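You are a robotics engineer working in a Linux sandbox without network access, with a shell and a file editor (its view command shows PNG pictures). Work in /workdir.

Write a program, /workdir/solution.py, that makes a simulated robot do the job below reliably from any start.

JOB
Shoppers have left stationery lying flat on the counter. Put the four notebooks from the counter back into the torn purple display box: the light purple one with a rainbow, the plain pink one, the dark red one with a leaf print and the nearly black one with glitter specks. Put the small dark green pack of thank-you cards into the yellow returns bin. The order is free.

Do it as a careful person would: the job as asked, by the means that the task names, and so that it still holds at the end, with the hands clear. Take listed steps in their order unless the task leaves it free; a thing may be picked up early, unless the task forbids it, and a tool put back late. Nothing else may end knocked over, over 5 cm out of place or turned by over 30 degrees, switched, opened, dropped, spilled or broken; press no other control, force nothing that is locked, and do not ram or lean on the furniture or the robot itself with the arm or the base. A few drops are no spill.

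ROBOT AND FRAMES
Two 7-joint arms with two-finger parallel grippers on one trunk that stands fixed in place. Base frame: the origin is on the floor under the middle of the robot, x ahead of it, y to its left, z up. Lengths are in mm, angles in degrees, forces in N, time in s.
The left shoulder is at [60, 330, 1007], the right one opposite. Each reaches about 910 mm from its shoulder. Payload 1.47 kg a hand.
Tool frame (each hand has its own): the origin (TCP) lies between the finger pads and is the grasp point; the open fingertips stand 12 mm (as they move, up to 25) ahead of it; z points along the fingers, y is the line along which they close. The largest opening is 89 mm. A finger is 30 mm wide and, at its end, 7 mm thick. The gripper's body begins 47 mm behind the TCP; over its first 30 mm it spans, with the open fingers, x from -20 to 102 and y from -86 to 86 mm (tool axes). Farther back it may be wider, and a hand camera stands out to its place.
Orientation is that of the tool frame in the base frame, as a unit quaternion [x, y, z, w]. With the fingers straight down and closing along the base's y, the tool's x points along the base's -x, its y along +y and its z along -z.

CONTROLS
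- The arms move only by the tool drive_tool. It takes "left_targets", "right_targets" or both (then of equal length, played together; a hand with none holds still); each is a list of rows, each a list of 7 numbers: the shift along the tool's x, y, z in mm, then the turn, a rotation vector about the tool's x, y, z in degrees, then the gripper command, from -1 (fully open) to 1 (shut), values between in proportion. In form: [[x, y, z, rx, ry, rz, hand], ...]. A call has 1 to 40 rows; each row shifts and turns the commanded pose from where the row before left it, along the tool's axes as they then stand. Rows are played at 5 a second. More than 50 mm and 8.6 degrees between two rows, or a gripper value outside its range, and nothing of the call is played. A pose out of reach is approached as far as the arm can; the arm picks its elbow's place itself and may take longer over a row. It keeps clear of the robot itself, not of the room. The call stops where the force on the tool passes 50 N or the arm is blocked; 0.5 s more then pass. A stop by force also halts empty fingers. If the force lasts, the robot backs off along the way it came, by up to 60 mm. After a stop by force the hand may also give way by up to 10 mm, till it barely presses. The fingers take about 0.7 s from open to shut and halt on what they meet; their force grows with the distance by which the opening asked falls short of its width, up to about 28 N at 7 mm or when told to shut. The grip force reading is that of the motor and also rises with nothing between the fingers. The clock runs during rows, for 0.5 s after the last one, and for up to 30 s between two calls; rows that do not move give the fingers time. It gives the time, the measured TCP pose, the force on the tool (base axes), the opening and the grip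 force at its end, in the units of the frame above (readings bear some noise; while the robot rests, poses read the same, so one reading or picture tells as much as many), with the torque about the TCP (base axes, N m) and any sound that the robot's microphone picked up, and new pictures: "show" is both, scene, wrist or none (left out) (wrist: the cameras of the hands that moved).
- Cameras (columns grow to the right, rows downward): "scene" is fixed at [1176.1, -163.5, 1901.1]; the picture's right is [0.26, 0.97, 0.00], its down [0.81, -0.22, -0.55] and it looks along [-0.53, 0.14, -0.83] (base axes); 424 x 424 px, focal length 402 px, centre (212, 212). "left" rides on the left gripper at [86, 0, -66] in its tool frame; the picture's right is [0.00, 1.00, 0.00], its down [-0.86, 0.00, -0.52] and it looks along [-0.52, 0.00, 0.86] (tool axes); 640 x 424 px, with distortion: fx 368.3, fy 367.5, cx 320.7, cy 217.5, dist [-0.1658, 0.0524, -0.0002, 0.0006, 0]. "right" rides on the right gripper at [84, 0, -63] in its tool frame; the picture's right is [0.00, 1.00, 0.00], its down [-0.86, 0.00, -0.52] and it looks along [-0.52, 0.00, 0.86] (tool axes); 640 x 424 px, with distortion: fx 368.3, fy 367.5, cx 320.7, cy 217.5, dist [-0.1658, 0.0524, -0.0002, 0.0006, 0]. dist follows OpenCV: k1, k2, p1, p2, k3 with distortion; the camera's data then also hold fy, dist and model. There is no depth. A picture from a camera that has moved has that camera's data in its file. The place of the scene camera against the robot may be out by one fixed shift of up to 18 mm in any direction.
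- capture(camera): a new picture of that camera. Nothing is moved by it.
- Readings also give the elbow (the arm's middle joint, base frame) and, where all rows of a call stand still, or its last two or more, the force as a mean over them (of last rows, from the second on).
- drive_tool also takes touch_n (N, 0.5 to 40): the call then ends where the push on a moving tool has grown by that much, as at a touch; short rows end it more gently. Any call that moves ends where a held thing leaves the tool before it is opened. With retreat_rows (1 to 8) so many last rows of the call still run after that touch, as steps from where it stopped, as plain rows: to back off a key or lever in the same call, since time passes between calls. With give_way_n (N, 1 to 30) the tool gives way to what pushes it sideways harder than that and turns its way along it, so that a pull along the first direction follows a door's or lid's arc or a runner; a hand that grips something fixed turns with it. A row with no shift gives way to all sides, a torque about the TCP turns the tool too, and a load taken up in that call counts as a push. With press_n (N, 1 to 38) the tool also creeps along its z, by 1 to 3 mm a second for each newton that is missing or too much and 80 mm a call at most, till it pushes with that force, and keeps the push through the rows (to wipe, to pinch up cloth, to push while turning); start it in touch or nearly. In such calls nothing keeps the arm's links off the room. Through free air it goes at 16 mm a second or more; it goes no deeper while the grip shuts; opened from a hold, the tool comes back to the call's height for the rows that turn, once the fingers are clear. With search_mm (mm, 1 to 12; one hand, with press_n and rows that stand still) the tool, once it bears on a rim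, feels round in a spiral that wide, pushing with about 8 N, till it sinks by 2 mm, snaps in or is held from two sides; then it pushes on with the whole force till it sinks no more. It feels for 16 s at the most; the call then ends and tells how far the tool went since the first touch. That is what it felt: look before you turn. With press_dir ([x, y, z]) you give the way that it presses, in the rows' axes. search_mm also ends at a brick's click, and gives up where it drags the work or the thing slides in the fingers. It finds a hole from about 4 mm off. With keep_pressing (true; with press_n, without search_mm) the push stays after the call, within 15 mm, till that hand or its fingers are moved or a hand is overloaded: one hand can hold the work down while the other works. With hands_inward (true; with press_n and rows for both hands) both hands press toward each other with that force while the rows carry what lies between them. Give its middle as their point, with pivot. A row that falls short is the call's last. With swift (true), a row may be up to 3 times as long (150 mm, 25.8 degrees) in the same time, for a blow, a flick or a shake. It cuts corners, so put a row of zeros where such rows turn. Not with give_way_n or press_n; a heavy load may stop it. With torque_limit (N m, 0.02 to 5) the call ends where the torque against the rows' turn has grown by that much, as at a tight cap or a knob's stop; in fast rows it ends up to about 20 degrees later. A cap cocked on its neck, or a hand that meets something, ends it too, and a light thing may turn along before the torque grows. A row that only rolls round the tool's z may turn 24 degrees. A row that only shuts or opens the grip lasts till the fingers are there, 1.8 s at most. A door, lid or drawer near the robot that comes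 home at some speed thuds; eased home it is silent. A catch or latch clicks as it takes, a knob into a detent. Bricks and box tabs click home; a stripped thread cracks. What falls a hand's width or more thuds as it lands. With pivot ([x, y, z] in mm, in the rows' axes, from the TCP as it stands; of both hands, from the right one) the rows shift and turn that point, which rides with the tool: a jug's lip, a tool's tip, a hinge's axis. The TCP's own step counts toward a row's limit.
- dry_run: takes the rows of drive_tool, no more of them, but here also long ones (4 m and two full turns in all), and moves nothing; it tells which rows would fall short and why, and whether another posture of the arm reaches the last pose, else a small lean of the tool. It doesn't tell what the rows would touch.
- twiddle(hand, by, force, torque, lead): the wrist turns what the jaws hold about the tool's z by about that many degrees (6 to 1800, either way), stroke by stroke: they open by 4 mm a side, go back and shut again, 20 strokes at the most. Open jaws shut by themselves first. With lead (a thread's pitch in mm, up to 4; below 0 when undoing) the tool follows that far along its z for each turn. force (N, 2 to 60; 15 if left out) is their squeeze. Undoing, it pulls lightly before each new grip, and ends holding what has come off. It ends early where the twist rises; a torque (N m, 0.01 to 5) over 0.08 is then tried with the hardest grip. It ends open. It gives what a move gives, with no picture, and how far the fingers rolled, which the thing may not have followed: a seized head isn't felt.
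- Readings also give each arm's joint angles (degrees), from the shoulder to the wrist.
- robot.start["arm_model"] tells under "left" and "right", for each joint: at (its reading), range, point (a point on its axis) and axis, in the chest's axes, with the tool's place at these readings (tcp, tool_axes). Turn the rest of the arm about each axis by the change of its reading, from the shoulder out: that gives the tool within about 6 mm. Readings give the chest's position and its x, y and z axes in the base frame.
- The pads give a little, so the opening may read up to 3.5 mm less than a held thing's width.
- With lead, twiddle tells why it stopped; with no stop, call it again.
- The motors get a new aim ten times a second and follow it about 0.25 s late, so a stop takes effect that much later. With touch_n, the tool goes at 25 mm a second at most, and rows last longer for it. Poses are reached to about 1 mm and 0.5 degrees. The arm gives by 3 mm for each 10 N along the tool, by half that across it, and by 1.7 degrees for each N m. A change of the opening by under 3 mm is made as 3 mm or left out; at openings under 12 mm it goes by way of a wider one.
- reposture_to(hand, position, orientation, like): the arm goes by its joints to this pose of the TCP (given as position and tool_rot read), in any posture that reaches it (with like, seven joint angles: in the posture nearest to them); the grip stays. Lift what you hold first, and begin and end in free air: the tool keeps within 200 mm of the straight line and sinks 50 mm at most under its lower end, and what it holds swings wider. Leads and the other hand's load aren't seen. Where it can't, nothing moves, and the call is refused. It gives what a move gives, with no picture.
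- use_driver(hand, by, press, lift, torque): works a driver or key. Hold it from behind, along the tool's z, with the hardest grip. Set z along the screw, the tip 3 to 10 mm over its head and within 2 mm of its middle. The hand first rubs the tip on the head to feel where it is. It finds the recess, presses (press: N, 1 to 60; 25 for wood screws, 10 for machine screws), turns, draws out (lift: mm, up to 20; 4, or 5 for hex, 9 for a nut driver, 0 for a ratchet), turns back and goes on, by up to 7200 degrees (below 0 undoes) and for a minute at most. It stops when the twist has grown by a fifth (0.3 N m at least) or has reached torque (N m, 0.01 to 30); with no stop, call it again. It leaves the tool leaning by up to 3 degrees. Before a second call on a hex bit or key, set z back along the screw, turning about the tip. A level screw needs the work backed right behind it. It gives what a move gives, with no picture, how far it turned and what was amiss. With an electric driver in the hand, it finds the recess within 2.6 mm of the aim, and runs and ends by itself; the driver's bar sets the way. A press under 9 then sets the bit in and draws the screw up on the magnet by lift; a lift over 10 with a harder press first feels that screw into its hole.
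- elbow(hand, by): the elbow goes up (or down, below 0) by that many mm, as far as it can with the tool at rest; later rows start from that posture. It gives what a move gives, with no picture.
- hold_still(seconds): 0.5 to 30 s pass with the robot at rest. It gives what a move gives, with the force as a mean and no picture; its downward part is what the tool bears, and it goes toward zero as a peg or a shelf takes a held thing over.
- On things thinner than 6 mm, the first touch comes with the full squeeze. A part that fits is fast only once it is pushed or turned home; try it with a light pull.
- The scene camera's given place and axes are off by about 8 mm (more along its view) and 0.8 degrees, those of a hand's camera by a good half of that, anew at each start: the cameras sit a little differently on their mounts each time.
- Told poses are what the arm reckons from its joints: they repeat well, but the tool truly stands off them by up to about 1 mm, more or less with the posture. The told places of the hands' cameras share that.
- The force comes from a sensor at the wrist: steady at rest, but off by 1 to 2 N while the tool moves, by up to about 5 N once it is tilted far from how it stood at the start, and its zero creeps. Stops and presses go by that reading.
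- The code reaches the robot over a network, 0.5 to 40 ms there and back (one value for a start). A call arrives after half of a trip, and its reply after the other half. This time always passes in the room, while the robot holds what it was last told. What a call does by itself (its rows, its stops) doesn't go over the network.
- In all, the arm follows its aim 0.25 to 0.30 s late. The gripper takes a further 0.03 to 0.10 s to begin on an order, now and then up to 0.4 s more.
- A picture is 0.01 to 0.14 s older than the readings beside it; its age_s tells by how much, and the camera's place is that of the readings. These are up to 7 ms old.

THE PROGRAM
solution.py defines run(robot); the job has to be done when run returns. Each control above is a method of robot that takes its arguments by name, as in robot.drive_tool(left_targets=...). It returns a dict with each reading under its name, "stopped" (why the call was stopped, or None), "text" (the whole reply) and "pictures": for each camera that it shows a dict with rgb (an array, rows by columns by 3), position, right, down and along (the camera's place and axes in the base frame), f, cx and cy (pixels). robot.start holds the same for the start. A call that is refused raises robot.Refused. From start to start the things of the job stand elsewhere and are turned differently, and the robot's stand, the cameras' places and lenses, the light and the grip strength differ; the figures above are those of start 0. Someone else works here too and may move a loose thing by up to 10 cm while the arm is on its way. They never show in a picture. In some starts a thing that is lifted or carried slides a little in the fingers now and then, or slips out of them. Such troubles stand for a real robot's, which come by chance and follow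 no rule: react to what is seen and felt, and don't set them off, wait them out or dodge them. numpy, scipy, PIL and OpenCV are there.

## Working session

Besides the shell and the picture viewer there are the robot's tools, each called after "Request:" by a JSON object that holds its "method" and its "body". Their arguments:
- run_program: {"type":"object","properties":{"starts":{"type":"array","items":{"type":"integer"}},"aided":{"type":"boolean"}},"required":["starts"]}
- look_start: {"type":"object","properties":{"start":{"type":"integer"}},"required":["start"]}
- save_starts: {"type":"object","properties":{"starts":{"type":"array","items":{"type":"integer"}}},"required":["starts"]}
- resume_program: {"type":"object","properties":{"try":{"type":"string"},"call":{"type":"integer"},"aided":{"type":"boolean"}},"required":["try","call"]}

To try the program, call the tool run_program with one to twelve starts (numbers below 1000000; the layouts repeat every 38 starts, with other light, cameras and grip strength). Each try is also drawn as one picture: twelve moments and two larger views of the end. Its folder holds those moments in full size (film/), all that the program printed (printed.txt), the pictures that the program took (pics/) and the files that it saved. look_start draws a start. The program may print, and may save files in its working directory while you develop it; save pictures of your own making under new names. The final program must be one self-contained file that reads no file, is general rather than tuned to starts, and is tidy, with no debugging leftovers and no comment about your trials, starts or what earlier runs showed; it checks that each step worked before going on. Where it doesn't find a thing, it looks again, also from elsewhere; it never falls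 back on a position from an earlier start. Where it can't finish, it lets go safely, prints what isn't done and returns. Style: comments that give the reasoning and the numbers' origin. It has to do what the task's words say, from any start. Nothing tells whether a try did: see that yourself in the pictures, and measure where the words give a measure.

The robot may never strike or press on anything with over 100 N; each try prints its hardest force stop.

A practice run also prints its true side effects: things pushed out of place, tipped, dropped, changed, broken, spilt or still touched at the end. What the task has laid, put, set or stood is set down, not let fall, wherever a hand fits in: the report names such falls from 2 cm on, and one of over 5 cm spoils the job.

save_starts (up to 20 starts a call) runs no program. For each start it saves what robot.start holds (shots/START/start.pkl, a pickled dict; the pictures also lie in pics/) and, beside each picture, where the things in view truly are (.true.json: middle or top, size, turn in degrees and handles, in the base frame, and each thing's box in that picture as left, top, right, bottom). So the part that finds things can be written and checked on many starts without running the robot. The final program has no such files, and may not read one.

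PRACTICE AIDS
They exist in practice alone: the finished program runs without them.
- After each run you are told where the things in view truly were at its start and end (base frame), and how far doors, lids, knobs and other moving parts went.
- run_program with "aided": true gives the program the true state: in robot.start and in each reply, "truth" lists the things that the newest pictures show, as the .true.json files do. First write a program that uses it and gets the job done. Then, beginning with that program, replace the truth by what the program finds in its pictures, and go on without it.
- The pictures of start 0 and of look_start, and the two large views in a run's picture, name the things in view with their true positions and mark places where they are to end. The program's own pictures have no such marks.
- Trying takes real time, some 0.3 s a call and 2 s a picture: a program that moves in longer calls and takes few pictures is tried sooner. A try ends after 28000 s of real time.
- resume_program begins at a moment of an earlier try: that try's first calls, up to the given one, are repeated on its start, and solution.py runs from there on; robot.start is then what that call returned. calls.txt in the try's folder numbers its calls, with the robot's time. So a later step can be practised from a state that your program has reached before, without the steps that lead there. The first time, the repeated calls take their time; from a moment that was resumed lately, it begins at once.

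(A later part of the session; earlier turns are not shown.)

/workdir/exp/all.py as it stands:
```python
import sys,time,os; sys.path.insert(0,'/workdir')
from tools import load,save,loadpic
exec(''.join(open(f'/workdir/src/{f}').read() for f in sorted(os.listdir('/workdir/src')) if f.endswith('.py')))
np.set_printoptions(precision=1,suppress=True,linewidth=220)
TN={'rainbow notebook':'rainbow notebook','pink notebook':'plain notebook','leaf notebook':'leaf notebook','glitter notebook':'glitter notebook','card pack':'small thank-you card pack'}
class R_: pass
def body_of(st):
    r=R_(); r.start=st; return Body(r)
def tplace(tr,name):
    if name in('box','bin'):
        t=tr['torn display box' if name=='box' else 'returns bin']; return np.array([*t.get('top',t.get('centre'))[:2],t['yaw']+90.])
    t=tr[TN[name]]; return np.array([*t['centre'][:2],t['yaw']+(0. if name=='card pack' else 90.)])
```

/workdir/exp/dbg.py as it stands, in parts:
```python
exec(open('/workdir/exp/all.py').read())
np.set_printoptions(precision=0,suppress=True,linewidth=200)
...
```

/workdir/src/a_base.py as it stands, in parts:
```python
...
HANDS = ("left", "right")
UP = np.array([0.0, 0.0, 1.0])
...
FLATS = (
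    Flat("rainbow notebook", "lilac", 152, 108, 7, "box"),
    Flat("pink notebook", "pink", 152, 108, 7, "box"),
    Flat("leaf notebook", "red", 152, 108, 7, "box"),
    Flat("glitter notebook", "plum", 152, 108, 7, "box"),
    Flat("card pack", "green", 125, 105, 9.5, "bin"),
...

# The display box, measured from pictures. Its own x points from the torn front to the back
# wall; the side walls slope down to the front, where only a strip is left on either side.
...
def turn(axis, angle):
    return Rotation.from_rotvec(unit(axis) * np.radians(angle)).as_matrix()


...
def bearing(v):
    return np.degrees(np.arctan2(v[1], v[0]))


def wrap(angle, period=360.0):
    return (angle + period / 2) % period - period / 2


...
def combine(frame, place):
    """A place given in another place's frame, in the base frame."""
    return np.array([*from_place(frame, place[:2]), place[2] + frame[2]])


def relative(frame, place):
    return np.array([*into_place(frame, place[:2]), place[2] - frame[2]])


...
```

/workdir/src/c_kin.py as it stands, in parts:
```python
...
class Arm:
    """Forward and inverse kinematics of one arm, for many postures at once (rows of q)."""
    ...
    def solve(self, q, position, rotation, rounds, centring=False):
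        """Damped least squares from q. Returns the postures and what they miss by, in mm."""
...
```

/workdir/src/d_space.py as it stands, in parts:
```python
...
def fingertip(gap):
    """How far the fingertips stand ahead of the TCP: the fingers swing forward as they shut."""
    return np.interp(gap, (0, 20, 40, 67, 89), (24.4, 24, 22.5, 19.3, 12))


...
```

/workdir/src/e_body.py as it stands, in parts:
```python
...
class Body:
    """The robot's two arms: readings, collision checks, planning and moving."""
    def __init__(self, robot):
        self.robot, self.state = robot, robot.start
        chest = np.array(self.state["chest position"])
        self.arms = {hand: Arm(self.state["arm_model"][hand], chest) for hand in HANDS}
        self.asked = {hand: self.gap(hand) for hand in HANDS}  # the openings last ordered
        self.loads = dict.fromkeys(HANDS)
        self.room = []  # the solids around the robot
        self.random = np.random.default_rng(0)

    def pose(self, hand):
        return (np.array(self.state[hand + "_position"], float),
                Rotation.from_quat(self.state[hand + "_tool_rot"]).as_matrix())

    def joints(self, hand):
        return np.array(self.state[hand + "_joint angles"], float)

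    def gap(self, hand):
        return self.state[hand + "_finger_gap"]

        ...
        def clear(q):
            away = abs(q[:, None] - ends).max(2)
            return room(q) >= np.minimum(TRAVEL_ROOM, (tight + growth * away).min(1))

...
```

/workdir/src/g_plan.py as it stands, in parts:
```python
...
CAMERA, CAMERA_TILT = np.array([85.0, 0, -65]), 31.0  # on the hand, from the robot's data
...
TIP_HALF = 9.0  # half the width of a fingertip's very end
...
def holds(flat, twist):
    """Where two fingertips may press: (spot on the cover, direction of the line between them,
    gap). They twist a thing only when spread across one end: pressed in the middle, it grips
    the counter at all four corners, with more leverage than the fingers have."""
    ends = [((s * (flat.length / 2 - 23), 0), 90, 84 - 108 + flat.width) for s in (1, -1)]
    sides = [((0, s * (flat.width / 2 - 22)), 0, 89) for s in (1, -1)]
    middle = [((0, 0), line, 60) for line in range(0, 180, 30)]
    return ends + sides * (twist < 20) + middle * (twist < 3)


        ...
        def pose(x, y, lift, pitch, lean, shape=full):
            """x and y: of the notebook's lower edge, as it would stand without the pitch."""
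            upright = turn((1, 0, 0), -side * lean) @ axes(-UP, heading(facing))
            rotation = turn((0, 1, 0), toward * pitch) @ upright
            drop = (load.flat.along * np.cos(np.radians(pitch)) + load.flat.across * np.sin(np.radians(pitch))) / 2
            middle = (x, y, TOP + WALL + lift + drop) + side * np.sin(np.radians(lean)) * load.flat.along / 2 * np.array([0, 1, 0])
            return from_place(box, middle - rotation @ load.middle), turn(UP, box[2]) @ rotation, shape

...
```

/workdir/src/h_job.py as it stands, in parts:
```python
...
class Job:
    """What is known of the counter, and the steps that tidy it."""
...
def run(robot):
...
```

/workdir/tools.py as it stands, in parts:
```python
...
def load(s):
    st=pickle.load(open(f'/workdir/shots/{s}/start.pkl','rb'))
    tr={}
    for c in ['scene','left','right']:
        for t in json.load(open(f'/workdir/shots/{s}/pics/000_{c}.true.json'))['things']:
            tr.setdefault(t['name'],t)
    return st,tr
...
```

```bash
cd /workdir && wc -l src/*.py && cat runs/009_start9/printed.txt | head -20 && sed -i 's/    return ends + sides \* (twist < 20) + middle \* (twist < 3)/    return ends + (sides if twist < 20 else []) + (middle if twist < 3 else [])/' src/g_plan.py && cat > exp/mock.py <<'EOF'
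# kinematic mock: exercises the planning logic without pictures or physics
exec(open('/workdir/exp/all.py').read())
import traceback
rng=np.random.default_rng(0)
class Refused(Exception): pass
class Mock:
    Refused=Refused
    def __init__(s,n):
        st,tr=load(n); s.start=st; s.st=dict(st); s.tr=tr
        s.arms={h:Arm(st['arm_model'][h],st['chest position']) for h in HANDS}
        s.pl={f:tplace(tr,f.name) for f in FLATS}; s.homes={k:tplace(tr,k) for k in('box','bin')}
        box=s.homes['box']; yaw=np.round(wrap(box[2],180)/45)*45; rev=abs(wrap(box[2]-yaw))>90
        off={4:(321,152),12:(310,180),26:(333,190),2:(283,243),16:(286,228),28:(305,224),32:(289,230),33:(297,140)}.get(n%38,(346,220))
        s.C=combine((box[0],box[1],yaw),(-off[0],off[1],0)); s.held=None; s.clock=0; s.calls=0; s.min=[]
    def put(s,h,q):
        p,R=s.arms[h].pose(q); s.st=dict(s.st); s.st[h+'_joint angles']=np.array(q); s.st[h+'_position']=p[0]; s.st[h+'_tool_rot']=Rotation.from_matrix(R[0]).as_quat(); s.st['stopped']=None; s.st['clock']=s.clock; s.calls+=1
        return s.st
    def reposture_to(s,hand,position,orientation,like):
        s.clock+=1.8; return s.put(hand,like)
    def dry_run(s,**k): return {}
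    def hold_still(s,seconds): return dict(s.st,stopped=None)
    def capture(s,camera): return {'pictures':{camera:camera}}
    def drive_tool(s,left_targets=None,right_targets=None,touch_n=None,press_n=None,press_dir=None):
        h='left' if left_targets else 'right'; rows=left_targets or right_targets; a=s.arms[h]
        q=np.array([s.st[h+'_joint angles']],float); p,R=(x[0] for x in a.pose(q)); p0,R0=p,R; stop=None; s.clock+=0.5
        for r in rows:
            assert np.linalg.norm(r[:3])<=50 and np.linalg.norm(r[3:6])<=8.6
            p=p+R@r[:3]; R=R@Rotation.from_rotvec(r[3:6],degrees=True).as_matrix(); s.clock+=0.25
            gap=44.4*(1-r[6])
            if touch_n and (R@r[:3])[2]<-1:
                L=job.body.loads[h]
                low=(p+R[:,2]*L.ahead)[2]-864 if L else (p+R[:,2]*fingertip(gap))[2]-867-TIP_HALF*np.hypot(*R[:2,2])
                if low<0: p=p-UP*low; stop='touch'
            q,e=a.solve(q,p,R,8)
            if e[0]>3 or np.minimum(q-a.low,a.high-q).min()<4: print('   MOCK falls short',e,q); break
            if stop: break
        if press_n:
            f=min(s.pl,key=lambda f:np.hypot(*(s.pl[f][:2]-p0[:2]))); d=bearing((R@R0.T)[:,0])
            t0=p0+R0[:,2]*fingertip(gap); t1=p+R[:,2]*fingertip(gap); d*=0.92
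            s.pl[f]=np.array([*(t1[:2]+(turn(UP,d)@(np.r_[s.pl[f][:2],0]-t0))[:2]),s.pl[f][2]+d])+rng.normal(0,1.5,3)
        if gap<1 and s.held is None and s.st[h+'_finger_gap']>20:
            s.held=min(s.pl,key=lambda f:np.hypot(*(s.pl[f][:2]-p[:2]))); s.pl.pop(s.held)
        if gap>12: s.held=None
        s.put(h,q[0]); s.st[h+'_finger_gap']=max(gap,s.held.thick if s.held else 0); s.st['stopped']=stop
        return s.st
class V:
    on_hand=True
    def without(s,h): return s
def view(self,pic,counter):
    v=V(); h=pic if pic in HANDS else 'left'; p,R=self.pose(h); v.eye=p+R@CAMERA; return v
Body.view=view
def find_front(v): return combine(M.C,(0,-300,0))
def find_corner(v,f): return M.C
def front_edge(*a): return 0.
def find_flat(v,flat,c,near=None): return M.pl[flat]+rng.normal(0,(2,2,.5)) if flat in M.pl else None
def find_container(v,kind,c,near=None): return M.homes[kind]+rng.normal(0,(2,2,.7))
VERB=os.environ.get('V'); stats={}
def wm(cls,name):
    f=getattr(cls,name)
    def g(self,*a,**k):
        stats[name]=stats.get(name,0)+1
        if VERB and name!='begin': print('%.0f'%M.clock,name,[(x.name,relative(M.C,M.pl[x]) if x in M.pl else None) for x in a if isinstance(x,Flat)])
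        r=f(self,*a,**k)
        if VERB and name=='begin': print('    ',r.hand,'cost %.0f'%r.cost,self.joints(r.hand), r.detail if isinstance(r.detail,tuple) and len(r.steps)>1 and not isinstance(r.detail[0],Load) else '')
        return r
    setattr(cls,name,g)
for n in ('find','slide','pinch','stand','lay','recover'): wm(Job,n)
wm(Body,'begin')
_i=Job.__init__
def i_(s,r):
    global job; job=s; _i(s,r)
Job.__init__=i_
for n in [int(a) for a in sys.argv[1:]]:
    M=Mock(n); M.start=dict(M.start,pictures={h:h for h in HANDS}); stats.clear(); t=time.time()
    try: run(M)
    except Exception: traceback.print_exc()
    print(n,'done',len(job.done),stats,'clock %.0f calls %d cpu %.0f'%(M.clock,M.calls,time.time()-t),flush=True)
EOF
V=1 OMP_NUM_THREADS=1 python3 exp/mock.py 9
```

```text
  160 src/a_base.py
  341 src/b_vision.py
   78 src/c_kin.py
  117 src/d_space.py
  278 src/e_body.py
   72 src/f_lane.py
  160 src/g_plan.py
  381 src/h_job.py
 1587 total
[0|0] find_counter call 0
[12|10]   begin -> left cost 0 q [ 55.8 -34.9 -63.3  95.5  -0.1  97.1 -81.9] 
[12|11]   find_counter -> [310.1 478.9   0.5]
[12|11] find_home box call 10
[12|13]   see box [0, 1, 2, 3, 4, 5] err [ 4.4 -7.9  0.5]
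[16|16]   begin -> left cost 0 q [ 60.7  -9.4 -49.6 103.7 -11.   51.7   7.4] 
[16|17]   see box [6] err [ 8. -4.  2.]
[16|17] find_home bin call 13
[16|18]   see bin [0, 1, 2, 3, 4, 5] err [-2.5 -1.2 -1.5]
[20|20]   begin -> left cost 0 q [ 41.5  34.7 -31.9  52.7  21.8  65.8  -8.5] 
[20|21]   see bin [7] err [ 2. -2.  1.]
[20|21]   see rainbow notebook [0, 1, 2, 3, 4, 5, 6, 7] err [-6.6  2.2  0.1] [  52.7 -279.2   80.6]
[20|22]   see pink notebook [0, 1, 2, 3, 4, 5, 6, 7] err [-5.   2.1 -0.6] [ 54.3 -57.3  76.9]
[20|22]   see card pack [0, 1, 2, 3, 4, 5, 6, 7] err [ 0.6 -3.4  0.6] [ 239.1 -918.5  114. ]
[20|22]   see leaf notebook [0, 1, 2, 3, 4, 5, 6, 7] err [-1.5  0.9  0.4] [ 236.8 -503.1  166.9]
[20|22]   see glitter notebook [0, 1, 2, 3, 4, 5, 6, 7] err [-5.8 -0.1 -0.3] [  52.  -658.5  102.2]
[20|27] put_away glitter notebook call 16
[20|28] slide glitter notebook call 16
[20|28] end
Traceback (most recent call last):
14 slide [('glitter notebook', array([  59., -659.,  103.]))]
     left cost 182 [ 67.5  32.2 -14.4  60.8   7.6  87.8 -21.8] (84, array([  60., -660.,  165.]))
30 slide [('glitter notebook', array([  60.1, -653.9,  159.7]))]
     left cost 0 [ 73.5  30.9 -26.2  64.8  13.1  87.   29.8] (84, array([  37., -660.,  180.]))
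40 pinch [('glitter notebook', array([  40.4, -659.8,  180.3]))]
     left cost 80 [ 83.4  32.1  18.4 110.4 -88.5 103.5  52.1] 
54 stand []
     left cost 0 [ 46.5 -19.8 -30.  117.2  -9.9  80.2  19.9] 
     left cost 0 [ 30.9   7.8 -40.3  86.3  33.   73.6 -65.7] 
71 slide [('rainbow notebook', array([  57., -282.,  261.]))]
     left cost 189 [ 42.4 -27.7 -12.9 129.6  -6.1  77.6 -66.5] (84, array([  50., -285.,  210.]))
85 slide [('rainbow notebook', array([  54.6, -287.4,  215.1]))]
     left cost 0 [  50.1  -32.   -17.7  131.9   -9.4   79.  -107.7] (84, array([  23.6, -300. ,  210. ]))
95 pinch [('rainbow notebook', array([  20., -300.,  211.]))]
     left cost 116 [  76.2    7.1   23.   145.7  -54.1  109.4 -110.4] 
105 stand []
     left cost 150 [ 48.  -19.7 -32.  118.3 -10.5  78.7  19.8] 
     left cost 0 [ 31.1   8.7 -41.4  85.5  33.8  74.  -66. ] 
122 slide [('leaf notebook', array([ 238., -503.,  167.]))]
     left cost 430 [ 51.1  35.1 -28.   58.7  15.6  89.5  15. ] (84, array([ 160., -510.,  180.]))
133 slide [('leaf notebook', array([ 157.3, -509.2,  181.1]))]
     left cost 132 [ 65.9  19.6 -32.7  82.2  10.6  81.3  34.6] (84, array([  50., -660.,  180.]))
147 slide [('leaf notebook', array([  49.2, -658.2,  178.9]))]
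     left cost 0 [ 75.6  29.5 -27.4  67.2  13.1  86.2  50.4] (84, array([  37., -660.,  180.]))
155 pinch [('leaf notebook', array([  36.7, -657.2,  181. ]))]
     left cost 109 [ 78.4  33.3  24.4 110.1 -90.1 106.6  52.1] 
169 stand []
     left cost 0 [ 67.1 -26.8 -45.2 118.  -18.9  82.1  28.2] 
     left cost 0 [ 46.9   9.9 -59.3  86.7  37.   75.4 -68. ] 
186 slide [('pink notebook', array([ 55., -60.,  78.]))]
     left cost 627 [ 51.   -4.4 -56.6 107.5  -8.8  92.2 -15.9] (89, array([ 80., -90.,  60.]))
196 slide [('pink notebook', array([ 73.2, -90.9,  61.4]))]
     left cost 256 [ 41.8 -13.8 -61.2 112.2   0.4  87.6  44.3] (84, array([  50., -270.,   30.]))
211 slide [('pink notebook', array([  50.8, -272.2,   35. ]))]
     left cost 45 [ 58.8 -13.8 -48.6 115.1   2.7  86.6  46.2] (84, array([  23.6, -300. ,   30. ]))
220 pinch [('pink notebook', array([  25.2, -300.5,   29.3]))]
     left cost 220 [ 84.1   5.7  16.  147.2 -54.5 108.   69. ] 
230 stand []
     left cost 150 [ 66.9 -27.2 -45.5 119.  -19.3  81.3  27.4] 
     left cost 0 [ 50.   10.9 -63.3  86.6  38.4  76.  -68.7] 
247 slide [('card pack', array([ 242., -914.,  114.]))]
     right cost 255 [-68.9  17.3  64.9  93.3 -15.9  79.6  63.4] (81, array([   80., -1110.,    90.]))
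274 slide [('card pack', array([   78.8, -1111.9,    89.5]))]
     right cost 25 [-104.5   -4.3   61.8  106.3    3.9   75.7  -43.2] (89, array([   22.5, -1140. ,    90. ]))
286 pinch [('card pack', array([   22.6, -1138.6,    90.5]))]
     right cost 147 [-135.8    6.6   32.2  147.6   75.6   93.4  -63.1] 
296 lay []
     right cost 0 [-102.9  -40.5  121.5   94.1   12.2   14.3  -61.5] (array([1., 0., 0.]), 90)
     right cost 0 [-131.7  -43.   128.9   45.4   39.7   71.8  -13. ] 
9 done 5 {'begin': 30, 'slide': 12, 'pinch': 5, 'stand': 4, 'lay': 1} clock 319 calls 173 cpu 47
```

```bash
cd /workdir && ls && cat build.sh && wc -l src/*.py && cat src/a_base.py src/b_vision.py
```

```text
build.sh
exp
mont.py
pics
runs
shots
solution.py
src
start0
tmp
tools.py
#!/bin/bash
# build.sh final | dev | truth | survey
cd /workdir
cat src/*.py > solution.py
case $1 in
 dev) cat exp/dev.py >> solution.py; echo "USE_TRUTH=False" >> solution.py;;
 truth) cat exp/dev.py >> solution.py; echo "USE_TRUTH=True" >> solution.py;;
 survey) cat exp/dev.py >> solution.py; printf "USE_TRUTH=False\nJob.work=lambda s:None\n" >> solution.py;;
esac
python3 -c "import ast;ast.parse(open('solution.py').read())"
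  160 src/a_base.py
  341 src/b_vision.py
   78 src/c_kin.py
  117 src/d_space.py
  278 src/e_body.py
   72 src/f_lane.py
  160 src/g_plan.py
  381 src/h_job.py
 1587 total
"""Tidy a shop counter: four notebooks into their display box, a card pack into the returns bin.

Each of the five things is wider than the jaws open, so each is handled the way a person takes
a card off a table: slid by its cover till one end overhangs the counter's front edge, and
pinched there by its faces. A notebook is then stood in the box, leaning on a side wall; the
pack is laid flat in the bin. Every step starts from a fresh picture and is checked afterwards.

Lengths are in mm, angles in degrees, forces in N. A "place" is (x, y, yaw) on the counter.
"""
import contextlib
import copy
import itertools
from dataclasses import dataclass, replace

import cv2
import numpy as np
from scipy import ndimage, sparse
from scipy.sparse.csgraph import dijkstra
from scipy.spatial.transform import Rotation

HANDS = ("left", "right")
UP = np.array([0.0, 0.0, 1.0])
TOP = 860.0  # height of the counter top


@dataclass(frozen=True)
class Flat:
    """A thing to put away. Its own x runs along its length."""
    name: str
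    colour: str
    length: float
    width: float
    thick: float
    home: str

    # A notebook is pinched at a short edge, to be stood up; the pack at a long one, which leaves
    # the hand more room in the bin.
    @property
    def pinch_yaw(self):
        return 0.0 if self.home == "box" else 90.0

    @property
    def along(self):
        return self.length if self.home == "box" else self.width

    @property
    def across(self):
        return self.width if self.home == "box" else self.length


FLATS = (
    Flat("rainbow notebook", "lilac", 152, 108, 7, "box"),
    Flat("pink notebook", "pink", 152, 108, 7, "box"),
    Flat("leaf notebook", "red", 152, 108, 7, "box"),
    Flat("glitter notebook", "plum", 152, 108, 7, "box"),
    Flat("card pack", "green", 125, 105, 9.5, "bin"),
)

# The display box, measured from pictures. Its own x points from the torn front to the back
# wall; the side walls slope down to the front, where only a strip is left on either side.
BOX_X, BOX_Y = 77.0, 128.0  # half sizes, outside
BOX_BACK, BOX_FRONT = 167.0, 141.0  # heights
BOX_GAP = 85.0  # half width of the torn opening
FLAP_REACH, FLAP_HIGH = 140.0, 27.0  # the torn flap lies on the counter before the opening
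# The returns bin; its own x runs along its length.
BIN_X, BIN_Y, BIN_HIGH = 100.0, 85.0, 85.0
WALL = 3.0  # thickness of the walls and floors of both


class Trouble(Exception):
    """A step did not go as planned; the job carries on from a fresh look."""


class Dropped(Trouble):
    """The jaws have shut on nothing."""


def other(hand):
    return HANDS[hand == "left"]


# ---------------------------------------------------------------------------------- geometry

def unit(v):
    v = np.asarray(v, float)
    return v / np.linalg.norm(v)


def turn(axis, angle):
    return Rotation.from_rotvec(unit(axis) * np.radians(angle)).as_matrix()


def heading(yaw):
    return np.array([np.cos(np.radians(yaw)), np.sin(np.radians(yaw)), 0.0])


def bearing(v):
    return np.degrees(np.arctan2(v[1], v[0]))


def wrap(angle, period=360.0):
    return (angle + period / 2) % period - period / 2


def axes(z, x):
    """The tool orientation with the fingers along z and the camera toward x."""
    z = unit(z)
    x = unit(x - z * np.dot(x, z))
    return np.column_stack([x, np.cross(z, x), z])


def from_place(place, points):
    """Points given in a place's own frame, in the base frame; a height is left as it is."""
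    out = np.array(points, float)
    c, s = np.cos(np.radians(place[2])), np.sin(np.radians(place[2]))
    x, y = out[..., 0].copy(), out[..., 1].copy()
    out[..., 0], out[..., 1] = place[0] + c * x - s * y, place[1] + s * x + c * y
    return out


def into_place(place, points):
    out = np.array(points, float)
    out[..., :2] -= place[:2]
    return from_place((0, 0, -place[2]), out)


def combine(frame, place):
    """A place given in another place's frame, in the base frame."""
    return np.array([*from_place(frame, place[:2]), place[2] + frame[2]])


def relative(frame, place):
    return np.array([*into_place(frame, place[:2]), place[2] - frame[2]])


def lattice(*ranges):
    return np.stack(np.meshgrid(*ranges, indexing="ij"), -1).reshape(-1, len(ranges))


def ramp(value, zero, one):
    return np.clip((value - zero) / (one - zero), 0, 1)


def climb(score, start, steps, rounds):
    """Pattern search for the highest score; the steps are halved each round."""
    best, top = np.array(start, float), score(np.array(start, float))
    steps = np.array(steps, float)
    for _ in range(rounds):
        for _ in range(25):
            before = top
            for move in np.concatenate([np.diag(steps), -np.diag(steps)]):
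                value = score(best + move)
                if value > top:
                    best, top = best + move, value
            if top == before:
                break
        steps /= 2
    return best, top


# ------------------------------------------------------------------------------------ vision

class View:
    """One picture, with its colours taken relative to the counter top's."""

    def __init__(self, picture, centres, radii, counter):
        """The spheres cover the robot's own parts, which block the view."""
        self.cam = picture
        self.eye = np.asarray(picture["position"], float)
        self.basis = np.array([picture[k] for k in ("right", "down", "along")], float)
        self.on_hand = "dist" in picture
        rgb = cv2.GaussianBlur(picture["rgb"].astype(np.float32), (0, 0), 0.7)
        self.shape = rgb.shape[:2]
        self.seen = np.ones(self.shape, np.float32)
        depths = (centres - self.eye) @ self.basis[2]
        blur = 4 if self.on_hand else 22  # how far the camera's told place may be out
        for uv, depth, radius in zip(self.project(centres), depths, radii):
            if depth > radius + 25:
                cv2.circle(self.seen, uv.astype(int), int(self.cam["f"] * (radius + blur) / depth), 0, -1)
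        logs = np.log(rgb + 4)
        logs -= self.counter_colour(logs, counter)
        self.colours = self.classify(logs[..., 1], logs[..., 0] - logs[..., 1],
                                     logs[..., 2] - logs[..., 1])
        self.colours["top"] = np.max([self.colours[name] for name in
                                      ("counter", *(flat.colour for flat in FLATS))], 0)

    def counter_colour(self, logs, counter):
        """The counter is the largest bright and nearly neutral surface; the floor is warmer."""
        pixels = logs[::3, ::3][self.seen[::3, ::3] > 0]
        if counter is not None:
            strip = lattice(np.arange(10, 260, 8), np.arange(-1300, -10, 8), [TOP])
            values, seen = self.sample(logs, from_place(counter, strip))
            if seen.sum() > 150:
                pixels = values[seen > 0.99]
        warmth = pixels[:, 0] - pixels[:, 2]
        magenta = (pixels[:, 0] + pixels[:, 2]) / 2 - pixels[:, 1]
        plain = ((warmth > -0.15) & (warmth < 0.4) & (magenta > -0.11) & (magenta < 0.04)
                 & (pixels[:, 1] > np.percentile(pixels[:, 1], 95) - 0.4))
        if plain.sum() < 30:
            return np.median(pixels, axis=0)
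        pixels, warmth = pixels[plain], warmth[plain]
        counts, edges = np.histogram(warmth, np.arange(-0.15, 0.41, 0.01))
        counts = ndimage.gaussian_filter1d(counts.astype(float), 2)
        mode = edges[np.argmax(counts * np.exp(-3 * np.maximum(edges[:-1], 0.1)))]
        return np.median(pixels[abs(warmth - mode) < 0.05], axis=0)

    @staticmethod
    def classify(light, red, blue):
        """How well each pixel fits each colour, 0 to 1, from log brightness and log ratios to
        green. The ramps lie between the values measured for the things and their neighbours."""
        magenta = (red + blue) / 2
        pastel = ramp(magenta, 0.02, 0.09) * ramp(blue, 0.02, 0.1) * ramp(light, -0.7, -0.5)
        return {
            "counter": ramp(np.hypot(red, blue), 0.15, 0.06) * ramp(light, -0.45, -0.2),
            "lilac": pastel,
            "pink": pastel * ramp(red, 0.02, 0.1),
            "red": ramp(red - blue, 0.08, 0.3) * ramp(blue, -0.04, 0.05) * ramp(light, -0.1, -0.4),
            "plum": (ramp(light, -0.2, -0.6) * ramp(magenta, 0.03, 0.08)
                     * ramp(red - blue, 0.2, 0.08) * ramp(light, -1.9, -1.5)),
            "green": ramp(red, -0.06, -0.16) * ramp(light, -0.1, -0.4) * ramp(blue, -0.3, -0.18),
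            "box outside": ramp(blue, 0.04, 0.14) * ramp(red - blue, -0.02, -0.08)
                           * ramp(magenta, 0.03, 0.08) * ramp(light, -1.4, -1.1),
            "box inside": (ramp(red, 0.08, 0.18) * ramp(blue, 0.0, -0.1) * ramp(blue, -0.75, -0.55)
                           * ramp(light, -0.35, -0.6)),
            "bin": ramp(blue, -0.45, -0.75) * ramp(red, 0.55, 0.4) * ramp(red, -0.05, 0.03),
            "pinkness": red - 0.4 * blue,
        }

    def project(self, points):
        """Pixel positions; points behind the camera or far outside the lens go off the picture."""
        local = (np.asarray(points, float) - self.eye) @ self.basis.T
        depth = np.maximum(local[..., 2], 1.0)
        x, y = local[..., 0] / depth, local[..., 1] / depth
        if self.on_hand:
            k1, k2 = self.cam["dist"][:2]  # the tangential terms are below half a pixel
            r2 = np.minimum(x * x + y * y, 2.0)
            x, y = x * (1 + k1 * r2 + k2 * r2 * r2), y * (1 + k1 * r2 + k2 * r2 * r2)
        uv = np.stack([self.cam["cx"] + self.cam["f"] * x,
                       self.cam["cy"] + self.cam.get("fy", self.cam["f"]) * y], -1)
        uv[local[..., 2] < 1] = -8000
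        return np.clip(uv, -8000, 8000)

    def sample(self, image, points):
        """The image's values at these points of the room, and whether each is in sight."""
        uv = self.project(points).astype(np.float32)
        shape = uv.shape[:-1]
        count = int(np.prod(shape))
        uv = np.resize(uv, (count // 1024 + 1, 1024, 2))  # remap limits the length of a side
        values = cv2.remap(image, uv, None, cv2.INTER_LINEAR).reshape(-1, *image.shape[2:])
        seen = cv2.remap(self.seen, uv, None, cv2.INTER_LINEAR).ravel()
        return values[:count].reshape(shape + image.shape[2:]), seen[:count].reshape(shape)

    def without(self, hulls):
        """The same view with the hulls of these point sets taken as hidden."""
        view = copy.copy(self)
        view.seen = self.seen.copy()
        for points in hulls:
            points = points[(points - self.eye) @ self.basis[2] > 5]
            if len(points) > 2:
                cv2.fillConvexPoly(view.seen, cv2.convexHull(self.project(points).astype(np.int32)), 0)
        return view


def edge_support(views, points, inward, width):
    """Per row of points along a line, how many have counter on the inner side and, on the outer
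    side, neither counter nor a thing that lies on it."""
    total = 0
    for view in views:
        inner, seen_in = view.sample(view.colours["counter"], points + inward * width)
        outer, seen_out = view.sample(view.colours["top"], points - inward * width)
        weight = 1.0 if view.on_hand else 0.2  # the scene camera is coarser and less well placed
        total = total + weight * (inner * (1 - outer) * seen_in * seen_out).sum(-1)
    return total


def counter_share(views, points):
    """For points on the counter's plane: 1 where the cameras that see them show counter."""
    values, seen = np.moveaxis([view.sample(view.colours["counter"], points) for view in views], 1, 0)
    return ramp((values * seen).sum(0) / np.maximum(seen.sum(0), 0.5), 0.5, 0.85)


def find_front(views):
    """A place on the counter's front edge, with x into the counter and y to the left, or None.
    First the tightest line with next to no counter before it, then where the colour changes."""
    def lines(offsets, yaw, pitch):
        points = lattice(offsets, np.arange(-1200, 800, pitch), [TOP]).reshape(len(offsets), -1, 3)
        return from_place((0, 0, yaw), points)

    offsets, yaws = np.arange(-100, 700, 10.0), np.arange(-75, 76, 2.5)
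    masses = [counter_share(views, lines(offsets, yaw, 15)).sum(1) for yaw in yaws]
    table = ndimage.correlate1d(masses, np.r_[np.full(22, -1.6), 0, np.linspace(1, 0, 22)])
    table[:, (offsets < 120) | (offsets > 480)] = 0  # inside the robot's stand, or out of its reach
    i, j = np.unravel_index(np.argmax(table), table.shape)
    line = offsets[j], yaws[i]
    for widths, steps in (((8, 14, 22), (8, 1.2)), ((2, 4, 8), (2, 0.3))):
        line, support = climb(lambda p: np.mean([edge_support(
            views, lines([p[0]], p[1], 5), heading(p[1]), w) for w in widths]), line, steps, 3)
    return combine((0, 0, line[1]), (line[0], 0, 0)) if support * 5 > 150 else None  # mm seen


def find_corner(views, front):
    """The counter's frame: the place of its front left corner, or None."""
    ends = np.arange(-500, 1100, 2.0)
    points = lattice(np.arange(5, 200, 5), ends, [TOP]).reshape(-1, len(ends), 3)
    points = from_place(front, points.transpose(1, 0, 2))
    support = np.mean([edge_support(views, points, heading(front[2] - 90), w) for w in (3, 7, 14)], 0)
    beyond = ndimage.correlate1d(counter_share(views, points[:, :30]).mean(1),
                                 np.r_[np.zeros(141), np.full(120, 1 / 120)], mode="constant")
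    support *= ramp(beyond, 0.3, 0.1)  # no more counter from 20 to 260 mm on
    return combine(front, (0, ends[np.argmax(support)], 0)) if support.max() * 5 > 30 else None


def front_edge(view, counter, near):
    """How far the front edge beside a point lies from where it is expected, in this picture."""
    along = into_place(counter, near[:2])[1] + np.arange(-220, 220, 3.0)
    shifts = np.arange(-20, 20.1, 0.5)
    points = lattice(shifts, along[along < -5], [TOP]).reshape(len(shifts), -1, 3)
    support = np.mean([edge_support([view], from_place(counter, points), heading(counter[2]), w)
                       for w in (1, 2, 4)], 0)
    return shifts[np.argmax(support)] if support.max() * 3 > 30 else None  # mm seen


def flat_fit(view, flat, place, bands, lift=0.0):
    """Per side, how clearly the cover's colour ends there; and the share of it that is seen."""
    half = np.array([flat.length, flat.width]) / 2
    normals = np.array([[1, 0], [0, 1], [-1, 0], [0, -1]])
    along = np.linspace(-0.92, 0.92, 24)[None, :, None] * normals[:, None, ::-1]
    rim = (normals[:, None] + along) * half
    shifts = np.outer([-1, 1], bands)[:, :, None, None, None] * normals[:, None]
    points = rim + shifts
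    points = np.concatenate([points, np.full_like(points[..., :1], TOP + flat.thick + lift)], -1)
    values, seen = view.sample(view.colours[flat.colour], from_place(place, points))
    seen = seen[0] * seen[1]
    return ((values[0] - values[1]) * seen).mean((0, 2)), seen.mean((0, 2))


def flat_cover(view, flat, place):
    """The share of the visible cover that has the thing's colour, and the visible share."""
    points = lattice(np.linspace(-0.45, 0.45, 14) * flat.length,
                     np.linspace(-0.45, 0.45, 10) * flat.width, [TOP + flat.thick])
    points = from_place(place, points)
    values, seen = view.sample(view.colours[flat.colour], points)
    tinted = values * seen > 0.5
    if flat.colour in ("lilac", "pink") and tinted.sum() > 5:
        pinkness = np.median(view.sample(view.colours["pinkness"], points)[0][tinted])
        if (pinkness > 0.015) != (flat.colour == "pink"):
            return 0.0, seen.mean()
    return (values * seen).sum() / max(seen.sum(), 1), seen.mean()


def find_flat(views, flat, counter, near=None, radius=170):
    """The place of a thing lying on the counter, or None."""
    pitch = 5.0
    if near is None:
        xs, ys = np.arange(-120, 620, pitch), np.arange(-1400, 120, pitch)
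    else:
        centre = into_place(counter, near[:2])
        xs, ys = (c + np.arange(-radius - 100, radius + 100, pitch) for c in centre)
    grid = from_place(counter, lattice(xs, ys, [TOP + flat.thick])).reshape(len(xs), len(ys), 3)
    tint, weight = 0, 0
    for view in views:
        values, seen = view.sample(view.colours[flat.colour], grid)
        tint, weight = tint + values * seen, weight + seen
    tint = (tint / np.maximum(weight, 1)).astype(np.float32)

    # Coarse: a rectangle of the cover's colour with other colours all round it.
    cells = lattice(*[np.arange(-23, 24) * pitch] * 2)
    yaws = np.arange(0, 180, 10.0)
    scores = []
    for yaw in yaws:
        out = (abs(into_place(np.array([0, 0, yaw]), cells)) - (flat.length / 2, flat.width / 2)).max(1)
        inner, ring = out < 0, (out >= 0) & (out < 20)
        kernel = (inner / inner.sum() - ring / ring.sum()).reshape(47, 47).astype(np.float32)
        scores.append(cv2.filter2D(tint, -1, kernel, borderType=cv2.BORDER_CONSTANT))
    best_yaw, best = np.argmax(scores, 0), np.max(scores, 0)
    best[(xs < -15)[:, None] | (ys > 15)[None]] = 0  # a thing's middle lies over the counter
    peaks = np.argwhere((best == ndimage.maximum_filter(best, 13)) & (best > 0.2))

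    # Fine: the four sides, in each picture on its own since each camera errs differently.
    found = []
    for i, j in sorted(peaks, key=lambda p: -best[p[0], p[1]])[:4]:
        for view in views:
            place = np.array([*grid[i, j, :2], counter[2] + yaws[best_yaw[i, j]]])
            if flat_cover(view, flat, place)[1] < 0.3:
                continue
            for bands, steps in (((3, 7, 12), (6, 6, 5)), ((1, 2, 4), (1.6, 1.6, 1.2))):
                place, _ = climb(lambda p: flat_fit(view, flat, p, bands)[0].sum(), place, steps, 3)
            sides, _ = flat_fit(view, flat, place, (3, 5))
            fixed = min(max(sides[0], sides[2]), max(sides[1], sides[3]))  # needs two adjacent sides
            if flat_cover(view, flat, place)[0] > 0.4 and fixed > 0.25:
                found.append((sides.mean() * (1.0 if view.on_hand else 0.75), place))
    if not found:
        return None
    quality, place = max(found, key=lambda f: f[0])
    return place if quality > 0.45 else None


def container_faces(kind):
    """Each face as (corners, colour on the side from which they run anticlockwise, other side)."""
    def wall(a, b, high_a, high_b):
        return [(*a, 0), (*b, 0), (*b, high_b), (*a, high_a)]

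    x, y = (BOX_X, BOX_Y) if kind == "box" else (BIN_X, BIN_Y)
    floor = [(-x, -y, WALL), (-x, y, WALL), (x, y, WALL), (x, -y, WALL)]
    if kind == "bin":
        ring = [(x, -y), (x, y), (-x, y), (-x, -y), (x, -y)]
        faces = [(f, "bin", "bin") for f in
                 [floor] + [wall(a, b, BIN_HIGH, BIN_HIGH) for a, b in zip(ring, ring[1:])]]
    else:
        flap = [(-FLAP_REACH, 76, 3), (-FLAP_REACH, -76, 3), (-x - 9, -76, FLAP_HIGH), (-x - 9, 76, FLAP_HIGH)]
        faces = [(f, "box outside", "box inside") for f in (
            floor, flap,
            wall((x, -y), (x, y), BOX_BACK, BOX_BACK),
            wall((x, y), (-x, y), BOX_BACK, BOX_FRONT),
            wall((-x, -y), (x, -y), BOX_FRONT, BOX_BACK),
            wall((-x, y), (-x, BOX_GAP), BOX_FRONT, BOX_FRONT),
            wall((-x, -BOX_GAP), (-x, -y), BOX_FRONT, BOX_FRONT))]
    return np.array([f[0] for f in faces], float) + UP * TOP, [f[1:] for f in faces]


class ContainerFit:
    """Scores places of the box or the bin by drawing it and comparing colours pixel by pixel."""

    def __init__(self, view, kind, scale):
        self.view, self.scale = view, scale
        corners, self.paints = container_faces(kind)
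        self.normals = np.cross(corners[:, 1] - corners[:, 0], corners[:, 2] - corners[:, 1])
        self.middles = corners.mean(1)
        ahead = np.roll(corners, -1, 1)  # points along the sides too: the lens bends them
        self.outlines = np.stack([corners + (ahead - corners) * t for t in (0, 1 / 3, 2 / 3)], 2)
        self.outlines = self.outlines.reshape(len(corners), -1, 3)
        self.names = sorted({paint for pair in self.paints for paint in pair})

        def shrink(image):
            return cv2.resize(image, None, fx=1 / scale, fy=1 / scale, interpolation=cv2.INTER_AREA)

        self.seen = shrink(view.seen)
        self.gain = np.array([0 * self.seen] + [shrink((view.colours[name] - 0.4) * view.seen)
                                                for name in self.names])

    def draw(self, place):
        sight = into_place(place, self.view.eye) - self.middles
        outside = (sight * self.normals).sum(1) > 0
        uv = (self.view.project(from_place(place, self.outlines)) + 0.5) / self.scale - 0.5
        labels = np.zeros(self.seen.shape, np.uint8)
        if uv.min() > -1000:
            for i in np.argsort(outside, kind="stable"):  # outer faces hide inner ones
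                label = 1 + self.names.index(self.paints[i][0 if outside[i] else 1])
                cv2.fillPoly(labels, [np.round(uv[i] * 8).astype(np.int32)], label, shift=3)
        return labels

    def score(self, place):
        labels = self.draw(place)
        return sum(cv2.sumElems(cv2.bitwise_and(gain, gain, mask=(labels == i).view(np.uint8)))[0]
                   for i, gain in enumerate(self.gain) if i)

    def match(self, place):
        """The share of the drawn pixels that have the right colour, and their number."""
        area = self.seen[self.draw(place) > 0].sum()
        return self.score(place) / max(area, 1) + 0.4, area * self.scale ** 2


def find_container(views, kind, counter, near=None):
    """The place of the box or the bin, or None."""
    coarse = [ContainerFit(view, kind, 4) for view in views]
    if near is None:
        spots = from_place(counter, lattice(np.arange(100, 700, 25), np.arange(-1000, 0, 25)))
        yaws = counter[2] + np.arange(0, 360 if kind == "box" else 180, 30)
    else:
        spots = near[:2] + lattice(*[np.arange(-120, 121, 30)] * 2)
        yaws = near[2] + np.array([-25, 0, 25])
    # Only spots where a cloud of points inside the container shows its colours are drawn.
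    cloud = lattice([-60, -20, 20, 60], [-60, -20, 20, 60], TOP + np.array([10, 40, 70]))
    points = np.c_[spots, np.zeros(len(spots))][:, None] + cloud
    votes = 0
    for fit in coarse:
        values, seen = fit.view.sample(sum(fit.view.colours[name] for name in fit.names), points)
        votes = votes + ((values - 0.3) * seen).sum(1)
    starts = [np.array([*spot, yaw]) for spot in spots[np.argsort(-votes)[:25]] for yaw in yaws]
    if near is not None:
        starts.append(near)

    def total(fits):
        return lambda place: sum(fit.score(place) for fit in fits)

    starts = sorted(starts, key=total(coarse), reverse=True)[:6]
    place, _ = max((climb(total(coarse), s, (16, 16, 8), 3) for s in starts), key=lambda r: r[1])
    fine = [ContainerFit(view, kind, 1) for view in views]
    clear = [fit for fit in fine if fit.view.on_hand and fit.match(place)[1] > 5000] or fine
    place, _ = climb(total(clear), place, (4, 4, 2), 3)
    shares, areas = np.array([fit.match(place) for fit in fine]).T
    return place if areas.sum() > 1500 and shares @ areas / areas.sum() > 0.55 else None


def container_hulls(kind, place):
    """Point sets whose hulls cover the container in a picture."""
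    corners, _ = container_faces(kind)
    parts = [corners] if kind == "bin" else [corners[2:], corners[:2]]
    return [from_place(place, part.reshape(-1, 3) * (1.04, 1.03, 1)) for part in parts]
```

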